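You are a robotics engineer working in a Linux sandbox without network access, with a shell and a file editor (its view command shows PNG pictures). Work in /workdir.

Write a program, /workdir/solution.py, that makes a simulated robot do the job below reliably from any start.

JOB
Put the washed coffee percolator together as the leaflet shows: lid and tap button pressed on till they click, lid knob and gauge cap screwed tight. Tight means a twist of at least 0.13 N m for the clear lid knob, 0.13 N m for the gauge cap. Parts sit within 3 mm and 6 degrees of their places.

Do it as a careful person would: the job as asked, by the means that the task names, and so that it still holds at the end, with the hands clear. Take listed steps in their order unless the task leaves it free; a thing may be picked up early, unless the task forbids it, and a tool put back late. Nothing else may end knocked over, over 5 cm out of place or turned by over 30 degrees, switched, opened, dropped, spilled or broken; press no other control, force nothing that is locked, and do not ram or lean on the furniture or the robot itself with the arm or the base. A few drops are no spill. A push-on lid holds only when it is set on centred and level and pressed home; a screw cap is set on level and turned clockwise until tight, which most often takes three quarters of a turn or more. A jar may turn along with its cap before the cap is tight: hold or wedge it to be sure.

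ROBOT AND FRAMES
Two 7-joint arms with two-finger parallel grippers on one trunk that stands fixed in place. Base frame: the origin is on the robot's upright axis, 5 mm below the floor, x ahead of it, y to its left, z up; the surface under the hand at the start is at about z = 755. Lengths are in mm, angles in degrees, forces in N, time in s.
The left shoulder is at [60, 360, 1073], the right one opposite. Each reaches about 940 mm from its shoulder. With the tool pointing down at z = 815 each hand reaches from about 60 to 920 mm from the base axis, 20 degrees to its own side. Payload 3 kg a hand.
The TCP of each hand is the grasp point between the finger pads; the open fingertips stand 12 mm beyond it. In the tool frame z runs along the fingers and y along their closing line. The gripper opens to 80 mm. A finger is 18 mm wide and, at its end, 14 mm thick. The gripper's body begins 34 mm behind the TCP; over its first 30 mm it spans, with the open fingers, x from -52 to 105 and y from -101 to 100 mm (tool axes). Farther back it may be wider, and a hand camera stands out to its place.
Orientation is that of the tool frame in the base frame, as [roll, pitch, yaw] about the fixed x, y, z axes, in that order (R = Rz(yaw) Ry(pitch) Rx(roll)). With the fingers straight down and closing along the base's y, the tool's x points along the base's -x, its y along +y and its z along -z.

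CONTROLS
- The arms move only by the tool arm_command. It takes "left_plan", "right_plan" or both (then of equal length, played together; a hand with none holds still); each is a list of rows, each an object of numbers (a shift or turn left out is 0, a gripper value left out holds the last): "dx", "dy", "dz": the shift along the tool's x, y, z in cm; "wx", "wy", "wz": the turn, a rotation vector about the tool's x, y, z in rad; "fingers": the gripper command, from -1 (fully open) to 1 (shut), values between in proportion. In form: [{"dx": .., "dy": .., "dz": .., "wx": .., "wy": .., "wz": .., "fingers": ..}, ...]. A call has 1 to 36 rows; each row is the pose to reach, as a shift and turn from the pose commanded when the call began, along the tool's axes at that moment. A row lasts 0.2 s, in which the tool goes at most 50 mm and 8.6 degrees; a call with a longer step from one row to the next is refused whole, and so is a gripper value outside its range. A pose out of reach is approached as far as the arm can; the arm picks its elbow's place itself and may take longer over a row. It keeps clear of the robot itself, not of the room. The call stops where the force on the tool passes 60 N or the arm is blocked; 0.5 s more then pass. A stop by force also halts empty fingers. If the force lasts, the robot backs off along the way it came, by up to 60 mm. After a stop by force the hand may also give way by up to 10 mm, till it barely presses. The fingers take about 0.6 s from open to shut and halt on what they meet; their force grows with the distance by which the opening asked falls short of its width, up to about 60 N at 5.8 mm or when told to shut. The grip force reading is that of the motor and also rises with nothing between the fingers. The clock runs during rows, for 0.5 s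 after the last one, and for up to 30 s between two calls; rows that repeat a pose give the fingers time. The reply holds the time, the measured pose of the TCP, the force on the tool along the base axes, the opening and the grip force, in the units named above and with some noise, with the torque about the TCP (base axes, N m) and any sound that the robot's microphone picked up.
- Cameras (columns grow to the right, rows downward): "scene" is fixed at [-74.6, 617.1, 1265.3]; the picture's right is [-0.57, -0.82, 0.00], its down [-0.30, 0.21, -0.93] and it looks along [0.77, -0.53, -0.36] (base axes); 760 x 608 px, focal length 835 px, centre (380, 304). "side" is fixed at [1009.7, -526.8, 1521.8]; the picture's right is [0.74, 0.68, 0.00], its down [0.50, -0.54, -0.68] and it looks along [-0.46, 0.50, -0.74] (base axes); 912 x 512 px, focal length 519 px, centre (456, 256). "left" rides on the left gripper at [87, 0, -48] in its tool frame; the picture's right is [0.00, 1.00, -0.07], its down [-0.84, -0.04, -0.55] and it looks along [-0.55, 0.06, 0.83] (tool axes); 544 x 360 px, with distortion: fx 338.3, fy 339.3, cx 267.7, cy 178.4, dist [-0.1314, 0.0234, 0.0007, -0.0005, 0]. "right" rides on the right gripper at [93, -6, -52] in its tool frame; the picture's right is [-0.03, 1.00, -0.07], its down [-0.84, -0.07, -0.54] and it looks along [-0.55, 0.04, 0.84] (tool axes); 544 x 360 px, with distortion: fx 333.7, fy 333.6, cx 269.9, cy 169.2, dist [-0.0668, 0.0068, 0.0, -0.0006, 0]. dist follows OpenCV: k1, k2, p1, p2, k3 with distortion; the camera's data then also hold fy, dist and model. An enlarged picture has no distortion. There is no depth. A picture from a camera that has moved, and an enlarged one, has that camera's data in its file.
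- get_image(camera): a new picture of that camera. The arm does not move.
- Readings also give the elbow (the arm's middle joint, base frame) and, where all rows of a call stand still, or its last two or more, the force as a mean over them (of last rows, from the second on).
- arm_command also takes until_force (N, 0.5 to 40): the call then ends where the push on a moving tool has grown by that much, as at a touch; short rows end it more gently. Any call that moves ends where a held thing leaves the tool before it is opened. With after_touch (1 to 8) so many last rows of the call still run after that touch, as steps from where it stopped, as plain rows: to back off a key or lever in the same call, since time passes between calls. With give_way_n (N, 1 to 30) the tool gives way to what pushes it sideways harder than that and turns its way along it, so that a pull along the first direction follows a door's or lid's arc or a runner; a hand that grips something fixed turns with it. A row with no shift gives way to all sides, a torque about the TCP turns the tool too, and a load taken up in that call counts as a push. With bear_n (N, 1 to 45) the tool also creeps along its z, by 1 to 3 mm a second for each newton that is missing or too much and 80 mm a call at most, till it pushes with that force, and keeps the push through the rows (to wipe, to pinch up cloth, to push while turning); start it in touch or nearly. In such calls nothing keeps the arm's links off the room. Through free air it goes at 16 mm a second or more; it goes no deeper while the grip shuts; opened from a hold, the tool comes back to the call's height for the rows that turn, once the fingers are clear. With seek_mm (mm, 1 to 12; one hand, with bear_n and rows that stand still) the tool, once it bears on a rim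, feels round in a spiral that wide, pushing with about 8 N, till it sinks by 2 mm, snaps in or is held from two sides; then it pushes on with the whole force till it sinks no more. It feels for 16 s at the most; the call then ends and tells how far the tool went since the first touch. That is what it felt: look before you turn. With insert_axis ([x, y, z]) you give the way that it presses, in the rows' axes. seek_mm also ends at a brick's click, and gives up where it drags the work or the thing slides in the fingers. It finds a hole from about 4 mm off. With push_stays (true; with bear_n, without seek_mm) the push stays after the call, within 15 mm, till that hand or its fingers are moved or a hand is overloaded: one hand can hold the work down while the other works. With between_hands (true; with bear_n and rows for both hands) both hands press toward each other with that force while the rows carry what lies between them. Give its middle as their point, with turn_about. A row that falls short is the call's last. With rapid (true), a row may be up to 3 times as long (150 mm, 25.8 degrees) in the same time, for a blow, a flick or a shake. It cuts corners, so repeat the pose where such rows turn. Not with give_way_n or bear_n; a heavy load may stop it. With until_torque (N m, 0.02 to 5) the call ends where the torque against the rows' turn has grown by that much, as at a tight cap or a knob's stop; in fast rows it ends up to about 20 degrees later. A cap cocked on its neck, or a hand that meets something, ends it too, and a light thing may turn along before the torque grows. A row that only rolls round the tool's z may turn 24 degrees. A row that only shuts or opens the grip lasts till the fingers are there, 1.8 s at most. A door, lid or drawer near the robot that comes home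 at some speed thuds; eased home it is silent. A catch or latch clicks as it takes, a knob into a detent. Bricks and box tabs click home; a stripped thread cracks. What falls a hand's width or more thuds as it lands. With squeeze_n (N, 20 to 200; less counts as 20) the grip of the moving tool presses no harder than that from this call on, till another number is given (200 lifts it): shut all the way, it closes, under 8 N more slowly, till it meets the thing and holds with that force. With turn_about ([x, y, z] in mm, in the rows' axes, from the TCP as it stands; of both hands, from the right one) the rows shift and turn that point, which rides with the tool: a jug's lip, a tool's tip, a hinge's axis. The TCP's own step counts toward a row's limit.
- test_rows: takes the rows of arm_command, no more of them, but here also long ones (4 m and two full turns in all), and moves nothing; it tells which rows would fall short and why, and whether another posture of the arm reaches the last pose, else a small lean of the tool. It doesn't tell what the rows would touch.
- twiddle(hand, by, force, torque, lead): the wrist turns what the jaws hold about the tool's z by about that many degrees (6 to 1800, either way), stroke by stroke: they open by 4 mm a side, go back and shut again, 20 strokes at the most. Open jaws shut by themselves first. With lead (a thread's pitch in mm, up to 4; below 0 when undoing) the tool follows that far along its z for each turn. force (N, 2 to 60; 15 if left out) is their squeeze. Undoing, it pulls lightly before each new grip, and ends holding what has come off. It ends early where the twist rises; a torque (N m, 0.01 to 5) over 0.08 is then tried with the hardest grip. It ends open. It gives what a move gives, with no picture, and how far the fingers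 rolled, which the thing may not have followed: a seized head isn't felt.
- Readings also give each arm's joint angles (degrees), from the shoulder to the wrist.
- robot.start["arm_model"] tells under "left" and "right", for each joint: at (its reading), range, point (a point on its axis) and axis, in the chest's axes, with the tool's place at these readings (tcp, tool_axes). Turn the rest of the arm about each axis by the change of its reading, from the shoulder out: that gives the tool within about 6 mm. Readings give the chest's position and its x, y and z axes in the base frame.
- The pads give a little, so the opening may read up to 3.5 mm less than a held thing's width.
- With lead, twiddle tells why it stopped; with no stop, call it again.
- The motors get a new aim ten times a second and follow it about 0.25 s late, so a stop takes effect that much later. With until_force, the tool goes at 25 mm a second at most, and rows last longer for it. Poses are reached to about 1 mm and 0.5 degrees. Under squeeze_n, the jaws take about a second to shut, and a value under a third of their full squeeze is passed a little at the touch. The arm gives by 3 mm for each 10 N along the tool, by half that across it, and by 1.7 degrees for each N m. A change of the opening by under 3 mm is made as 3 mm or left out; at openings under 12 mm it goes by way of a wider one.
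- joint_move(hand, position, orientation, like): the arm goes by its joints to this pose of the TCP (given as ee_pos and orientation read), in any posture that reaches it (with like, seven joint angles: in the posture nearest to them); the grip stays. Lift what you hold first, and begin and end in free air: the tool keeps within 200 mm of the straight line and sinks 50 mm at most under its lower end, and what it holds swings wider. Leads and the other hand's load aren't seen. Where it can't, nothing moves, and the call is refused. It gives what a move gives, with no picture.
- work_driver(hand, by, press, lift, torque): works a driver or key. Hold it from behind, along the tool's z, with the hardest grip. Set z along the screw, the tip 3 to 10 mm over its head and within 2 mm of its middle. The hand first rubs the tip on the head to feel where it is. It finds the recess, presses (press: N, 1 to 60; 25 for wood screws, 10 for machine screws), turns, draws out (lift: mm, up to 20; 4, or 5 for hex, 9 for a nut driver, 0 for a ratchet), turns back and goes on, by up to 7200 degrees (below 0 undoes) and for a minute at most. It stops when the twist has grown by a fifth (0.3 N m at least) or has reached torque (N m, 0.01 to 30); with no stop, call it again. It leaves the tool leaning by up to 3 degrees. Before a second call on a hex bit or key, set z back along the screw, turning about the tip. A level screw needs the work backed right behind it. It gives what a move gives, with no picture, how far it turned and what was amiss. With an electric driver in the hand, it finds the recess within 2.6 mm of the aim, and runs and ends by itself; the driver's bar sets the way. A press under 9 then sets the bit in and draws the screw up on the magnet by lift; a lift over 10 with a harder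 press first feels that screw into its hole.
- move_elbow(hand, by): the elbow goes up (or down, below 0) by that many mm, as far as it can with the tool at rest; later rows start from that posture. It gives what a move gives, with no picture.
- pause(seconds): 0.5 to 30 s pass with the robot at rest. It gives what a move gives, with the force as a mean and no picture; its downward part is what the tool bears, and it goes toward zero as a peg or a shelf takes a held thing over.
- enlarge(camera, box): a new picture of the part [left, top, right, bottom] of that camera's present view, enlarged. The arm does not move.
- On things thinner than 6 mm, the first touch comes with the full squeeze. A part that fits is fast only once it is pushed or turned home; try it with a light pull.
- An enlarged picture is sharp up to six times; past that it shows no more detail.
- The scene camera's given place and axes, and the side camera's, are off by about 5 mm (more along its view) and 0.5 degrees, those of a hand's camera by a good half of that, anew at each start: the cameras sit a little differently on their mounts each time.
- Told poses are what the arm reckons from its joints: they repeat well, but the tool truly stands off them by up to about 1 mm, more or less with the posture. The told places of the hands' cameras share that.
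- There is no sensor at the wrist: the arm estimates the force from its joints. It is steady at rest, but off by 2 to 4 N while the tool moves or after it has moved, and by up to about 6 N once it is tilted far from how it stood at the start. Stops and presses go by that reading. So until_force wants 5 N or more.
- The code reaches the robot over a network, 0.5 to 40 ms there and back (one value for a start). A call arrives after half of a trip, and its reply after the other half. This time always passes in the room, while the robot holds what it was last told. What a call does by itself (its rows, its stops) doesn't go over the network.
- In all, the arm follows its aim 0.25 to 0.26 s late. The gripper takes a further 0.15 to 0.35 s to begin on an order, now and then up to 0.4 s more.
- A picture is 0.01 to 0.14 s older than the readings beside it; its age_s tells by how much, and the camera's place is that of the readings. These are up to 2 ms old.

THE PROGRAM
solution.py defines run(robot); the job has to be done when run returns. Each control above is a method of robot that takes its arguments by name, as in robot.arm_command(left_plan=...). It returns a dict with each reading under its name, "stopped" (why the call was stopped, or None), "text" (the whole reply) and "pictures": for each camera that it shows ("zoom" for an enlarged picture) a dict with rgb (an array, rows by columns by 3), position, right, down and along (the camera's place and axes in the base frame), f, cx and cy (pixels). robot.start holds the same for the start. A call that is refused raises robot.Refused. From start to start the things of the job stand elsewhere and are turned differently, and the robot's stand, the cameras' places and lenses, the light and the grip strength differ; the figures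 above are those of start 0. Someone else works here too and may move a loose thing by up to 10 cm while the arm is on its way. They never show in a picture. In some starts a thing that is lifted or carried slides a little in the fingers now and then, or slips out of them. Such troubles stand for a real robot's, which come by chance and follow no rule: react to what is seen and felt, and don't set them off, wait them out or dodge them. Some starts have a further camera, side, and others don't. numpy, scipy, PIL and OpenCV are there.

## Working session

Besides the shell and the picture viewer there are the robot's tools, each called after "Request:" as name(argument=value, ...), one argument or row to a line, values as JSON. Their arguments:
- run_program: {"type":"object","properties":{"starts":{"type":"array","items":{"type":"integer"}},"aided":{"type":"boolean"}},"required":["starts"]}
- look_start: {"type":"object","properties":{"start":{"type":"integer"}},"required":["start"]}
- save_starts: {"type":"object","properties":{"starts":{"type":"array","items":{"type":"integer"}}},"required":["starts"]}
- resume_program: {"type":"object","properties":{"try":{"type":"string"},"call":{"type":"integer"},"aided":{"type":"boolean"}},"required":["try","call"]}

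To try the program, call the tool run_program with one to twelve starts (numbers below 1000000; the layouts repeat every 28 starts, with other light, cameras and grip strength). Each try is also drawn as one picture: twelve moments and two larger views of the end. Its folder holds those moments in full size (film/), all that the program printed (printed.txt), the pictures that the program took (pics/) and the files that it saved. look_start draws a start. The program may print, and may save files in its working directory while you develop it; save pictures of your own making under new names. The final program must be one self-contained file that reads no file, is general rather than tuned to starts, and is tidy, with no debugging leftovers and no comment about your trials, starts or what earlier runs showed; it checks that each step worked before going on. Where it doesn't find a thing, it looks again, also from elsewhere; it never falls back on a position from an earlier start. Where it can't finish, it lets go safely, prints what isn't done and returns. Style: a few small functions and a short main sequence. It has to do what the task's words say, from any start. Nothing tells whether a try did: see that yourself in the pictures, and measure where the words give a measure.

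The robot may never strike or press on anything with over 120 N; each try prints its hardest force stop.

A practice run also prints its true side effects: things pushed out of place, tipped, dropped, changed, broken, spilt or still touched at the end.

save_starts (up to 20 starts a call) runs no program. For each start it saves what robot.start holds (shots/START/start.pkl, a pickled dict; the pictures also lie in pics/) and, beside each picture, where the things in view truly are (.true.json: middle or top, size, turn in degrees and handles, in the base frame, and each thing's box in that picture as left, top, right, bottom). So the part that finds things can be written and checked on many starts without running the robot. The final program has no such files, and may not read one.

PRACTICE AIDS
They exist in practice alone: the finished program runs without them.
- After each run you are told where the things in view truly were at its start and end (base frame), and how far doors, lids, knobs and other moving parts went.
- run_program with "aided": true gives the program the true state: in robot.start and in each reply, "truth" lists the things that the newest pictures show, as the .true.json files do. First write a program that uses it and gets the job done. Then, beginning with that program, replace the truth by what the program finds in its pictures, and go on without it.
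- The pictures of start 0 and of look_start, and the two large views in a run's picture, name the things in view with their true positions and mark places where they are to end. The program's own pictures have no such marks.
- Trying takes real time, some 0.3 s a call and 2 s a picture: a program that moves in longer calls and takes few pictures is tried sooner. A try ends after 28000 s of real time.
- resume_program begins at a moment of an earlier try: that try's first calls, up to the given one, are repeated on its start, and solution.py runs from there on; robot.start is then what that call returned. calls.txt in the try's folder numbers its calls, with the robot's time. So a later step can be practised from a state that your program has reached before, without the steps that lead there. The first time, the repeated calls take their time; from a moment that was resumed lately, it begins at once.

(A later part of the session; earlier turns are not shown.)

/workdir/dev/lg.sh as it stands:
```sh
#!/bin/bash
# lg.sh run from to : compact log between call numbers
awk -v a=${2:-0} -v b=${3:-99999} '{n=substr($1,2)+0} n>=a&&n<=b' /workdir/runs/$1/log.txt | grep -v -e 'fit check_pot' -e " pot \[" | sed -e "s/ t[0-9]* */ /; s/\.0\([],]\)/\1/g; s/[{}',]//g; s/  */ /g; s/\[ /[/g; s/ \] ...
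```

View /tmp/m.png

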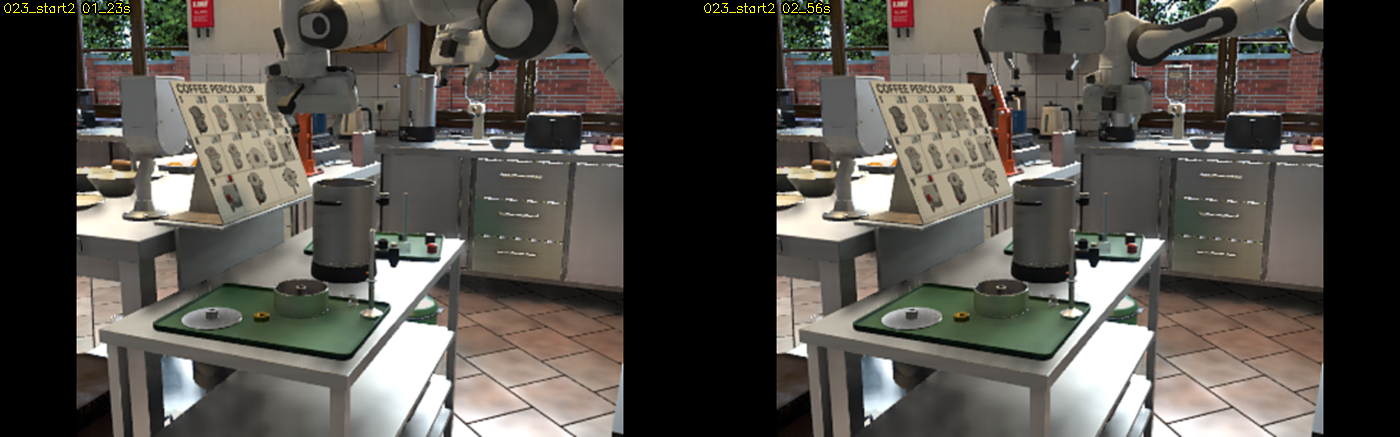

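```bash
cd /workdir; for r in 019_start0 019_start2 019_start24 019_start20; do echo "--- $r"; for n in $(grep TROUBLE runs/$r/log.txt | sed 's/#\([0-9]*\).*/\1/' | head -3); do W=210 dev/lg.sh $r $((n-14)) $n | grep -v -e search -e shows_at -e done -e == -e bear -e heard| tail -5; done; done
```

```text
--- 019_start0
#177 fit take_hold SPREADER [0.72 0.71] d [0.36 0.22 -0.95] at [755.5 349.2 768.7] tilt 0.4 true [755 350 769] tilt 0 z[761 777]
#179 left force: 6 [755. 348.7 776.8] yaw -30 F [0.3 0 1.4] Tz 0.25 w 35.0 
#181 left squeeze_n: 40 [755.4 348.9 776.9] yaw -30 F [0.4 0.1 1.3] Tz -0.05 w 19.5 
#182 left [755.2 349.1 885.] yaw -30 F [0.6 -0.7 0.1] Tz 0.17 w 0.0 [stopped in row 7 (left hand): the held thing left the tool; the commanded pose is now the measured one]
#182 !! TROUBLE stopped in row 7 (left hand): the held thing left the tool; the commanded pose is now the measured one @ [fetch insert pick leave move need] true [756 350 769] tilt 0 z[761 777]
#291 plan_pick right risk 1.51 [639.74 -219.48 779.56] [-33.26 7.8 18.81] up [0. 0. 276.]
#297 fit take_hold KNOB [0.33 0.24] d [0.34 0.68 -1.9] at [640.2 -218.4 776.6] tilt 16.7 true [641 -216 774] tilt 0 z[760 788]
#297 !! TROUBLE the lid knob is not where it was seen @ [fetch insert pick take_hold need] true [641 -216 774] tilt 0 z[760 788]
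--- 019_start2
#88 plan_pick left risk 0.59 [640.9 283.22 777.23] [-105.05 2.88 1.5] up [0. 68. 256.]
#94 fit take_hold SPRING [0.68 0.64] d [-2.22 -0.63 -1.31] at [638.8 282.2 769.1] tilt 2.1 true [640 284 771] tilt 0 z[761 781]
#96 left force: 6 [639.3 282.2 781.3] yaw -105 F [1.4 2.5 0.7] Tz -0.05 w 30.8 ["STOP force]
#96 !! TROUBLE something is in the way of the basket spring @ [fetch insert pick take_hold need] true [640 284 771] tilt 0 z[761 781]
--- 019_start24
#131 plan_pick left risk 11.46 [878.79 169.76 767.38] [-59.99 22.14 -0.02] up [-133. 0. 251.]
#137 fit take_hold COLLAR [0.78 0.1] d [-0.17 -0.25 -0.82] at [878.5 169.7 755.1] tilt 0.9 true [910 126 755] tilt 0 z[750 759]
#139 left force: 6 [878.3 169.7 766.4] yaw -60 F [0.8 -1.6 -1.6] Tz 0.2 w 41.1 
#143 left squeeze_n: 40 [879.1 169.1 767.4] yaw -60 F [-0.6 -0.9 -3.4] Tz 0.08 w 0.0 
#143 !! TROUBLE the fingers missed the brass collar @ [fetch insert pick take_hold need] true [910 126 755] tilt 0 z[750 759]
#175 !! TROUBLE the brass collar cannot be reached safely @ [fetch stand_up pick g plan_pick need] true [910 126 755] tilt 0 z[750 759]
#211 !! TROUBLE the brass collar cannot be reached safely @ [fetch insert pick g plan_pick need] true [910 126 755] tilt 0 z[750 759]
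--- 019_start20
#71 plan_insertion left risk 0.48 [603.5 -139.92 955.86] [-64.38 12.11 0.06] up [0. 0. 199.]
#75 fit see_load STEM [0.72] d [-0.58 -0.62 1.15] at [602.8 -139.9 1080.] tilt 1.4 true [603 -138 1080] tilt 0 z[997 1163]
#75 load [30.26 -0.71 153.09] [-0.19 0. -1.01]
#76 fit insert RIM [0.85] d [0.3 -0.76 0.] at [603.8 -140.3 971.9] tilt 0.0 
#77 !! TROUBLE stopped in row 3 (left hand): the held thing left the tool; the commanded pose is now the measured one @ [fetch insert settle move need] true [603 -146 887] tilt 6 z[802 973]
#96 right force: 6 [663.1 -173.8 966.4] yaw 60 F [-0.8 1.2 0.3] Tz 0.03 w 24.2 
#97 right squeeze_n: 50 [663. -173.6 966.5] yaw 60 F [-1.3 2.4 0.6] Tz -0.12 w 1.6 
#98 !! TROUBLE the right hand fell short @ [fetch clear_way drag_pot move need] true [719 -142 767] tilt 0 z[757 777]
#145 right squeeze_n: 50 [493.5 -107.7 965.4] yaw 60 F [-1.5 1.1 0.4] Tz -0.15 w 3.4 
#157 right force: 6 [609.3 -188.9 965.7] yaw 60 F [-1.8 0.7 0.8] Tz 0.11 w 24.4 
#158 right squeeze_n: 50 [609. -188.8 965.7] yaw 61 F [-2.5 -0.3 0.6] Tz 0.27 w 3.4 
#159 !! TROUBLE the right hand fell short @ [fetch clear_way drag_pot move need] true [719 -142 767] tilt 0 z[757 777]
```

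```bash
cd /workdir; awk '{n=substr($1,2)+0} n>=78&&n<=240' runs/019_start20/log.txt | grep -v -e "fit check_pot" | grep -v -E "search (LID|BASKET|SPREADER|TUBE|BUTTON|KNOB|COLLAR|CAP|SOCKET)" | cut -c1-200 | head -32
```

```text
#80 t118 == pump stem again
#84 t122  pot [ 603.45 -139.53  757.66] S 1.027 face 160.5 true [ 603.66 -139.49] 757.0 161.0
#86 t125  fit shows_at STEM [0.68] d [0.45 0.02 0.94] at [ 603.9 -139.5  887.4] tilt 0.0 true [604.0, -139.0, 886.0] tilt 0 z[803.0, 969.0] yaw 159.0
#88 t126  fit shows_at STEM [0.67] d [0.59 0.17 0.46] at [ 604.  -139.4  887. ] tilt 0.0 true [604.0, -139.0, 886.0] tilt 0 z[803.0, 969.0] yaw 159.0
#88 t126  done true [604.0, -139.0, 886.0] tilt 0 z[803.0, 969.0] yaw 159.0
#88 t126 == basket spring 
#91 t129  pot [ 603.75 -139.47  757.66] S 1.027 face 160.5 true [ 603.66 -139.49] 757.0 161.0
#96 t141    right {'until_force': 6} [ 663.1 -173.8  966.4] yaw 60 F [-0.8, 1.2, 0.3] Tz 0.03 w 24.2 
#97 t142    right {'squeeze_n': 50} [ 663.  -173.6  966.5] yaw 60 F [-1.3, 2.4, 0.6] Tz -0.12 w 1.6 
#98 t148 !! TROUBLE the right hand fell short @ ['fetch', 'clear_way', 'drag_pot', 'move', 'need'] true [719.0, -142.0, 767.0] tilt 0 z[757.0, 777.0] yaw 117.0
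#101 t152 == basket spring again
#109 t161  fit find_pot RIM [0.71 0.76] d [-2.84 -1.39  0.63] at [ 552.2 -141.4  970.8] tilt 0.0 
#113 t166  pot [ 552.06 -141.69  756.63] S 1.027 face 148.0 true [ 552.12 -141.82] 757.0 148.0
#139 t182  search SPRING 0.17 [ 718. -141.  768.] tilt 3 true [719.0, -142.0, 767.0] tilt 0 z[757.0, 777.0] yaw 117.0
#144 t221    right {'until_force': 6} [ 493.7 -107.8  965.7] yaw 60 F [-1.6, 1.2, 0.4] Tz -0.03 w 24.2 
#145 t223    right {'squeeze_n': 50} [ 493.5 -107.7  965.4] yaw 60 F [-1.5, 1.1, 0.4] Tz -0.15 w 3.4 
#152 t236  pot [ 550.11 -154.11  756.63] S 1.027 face 170.5 true [ 549.76 -153.08] 757.0 171.0
#157 t247    right {'until_force': 6} [ 609.3 -188.9  965.7] yaw 60 F [-1.8, 0.7, 0.8] Tz 0.11 w 24.4 
#158 t249    right {'squeeze_n': 50} [ 609.  -188.8  965.7] yaw 61 F [-2.5, -0.3, 0.6] Tz 0.27 w 3.4 
#159 t254 !! TROUBLE the right hand fell short @ ['fetch', 'clear_way', 'drag_pot', 'move', 'need'] true [719.0, -142.0, 767.0] tilt 0 z[757.0, 777.0] yaw 117.0
#161 t258    right {} [ 523.9 -163.7  980.3] yaw 59 F [2.2, 0.0, -0.8] Tz 0.13 w 17.8 ["right hand out of reach, approached as far as the arm can: row 1 (row 1: the arm can't take that pose from this 
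#162 t259 == basket spring again
#170 t268  fit find_pot RIM [0.68 0.77] d [-0.51 -0.69  0.77] at [ 489.5 -135.7  971. ] tilt 0.0 
#174 t273  pot [ 489.58 -136.25  756.77] S 1.027 face 160.5 true [ 488.66 -135.49] 757.0 161.0
#176 t276  fit shows_at SPRING [0.21] d [-0.78  0.19 -0.6 ] at [ 488.8 -136.1  883.3] tilt 0.0 true [719.0, -142.0, 767.0] tilt 0 z[757.0, 777.0] yaw 117.0
#179 t281  fit shows_at SPRING [0.19] d [-1.25 -0.28 -1.34] at [ 488.3 -136.5  882.6] tilt 0.0 true [719.0, -142.0, 767.0] tilt 0 z[757.0, 777.0] yaw 117.0
#206 t300  search SPRING 0.05 [803. 112. 771.] tilt 1 true [719.0, -142.0, 767.0] tilt 0 z[757.0, 777.0] yaw 117.0
#206 t300  search SPRING 0.14 [ 258. -196.  768.] tilt 90 true [719.0, -142.0, 767.0] tilt 0 z[757.0, 777.0] yaw 117.0
#206 t300 !! TROUBLE the basket spring cannot be reached safely @ ['fetch', 'stand_up', 'pick', 'g', 'plan_pick', 'need'] true [719.0, -142.0, 767.0] tilt 0 z[757.0, 777.0] yaw 117.0
#208 t332 == basket spring again
#210 t332  pot [ 489.59 -136.06  756.77] S 1.027 face 160.5 true [ 488.66 -135.49] 757.0 161.0
#236 t349  search SPRING 0.07 [485. 349. 770.] tilt 1 true [719.0, -142.0, 767.0] tilt 0 z[757.0, 777.0] yaw 117.0
```

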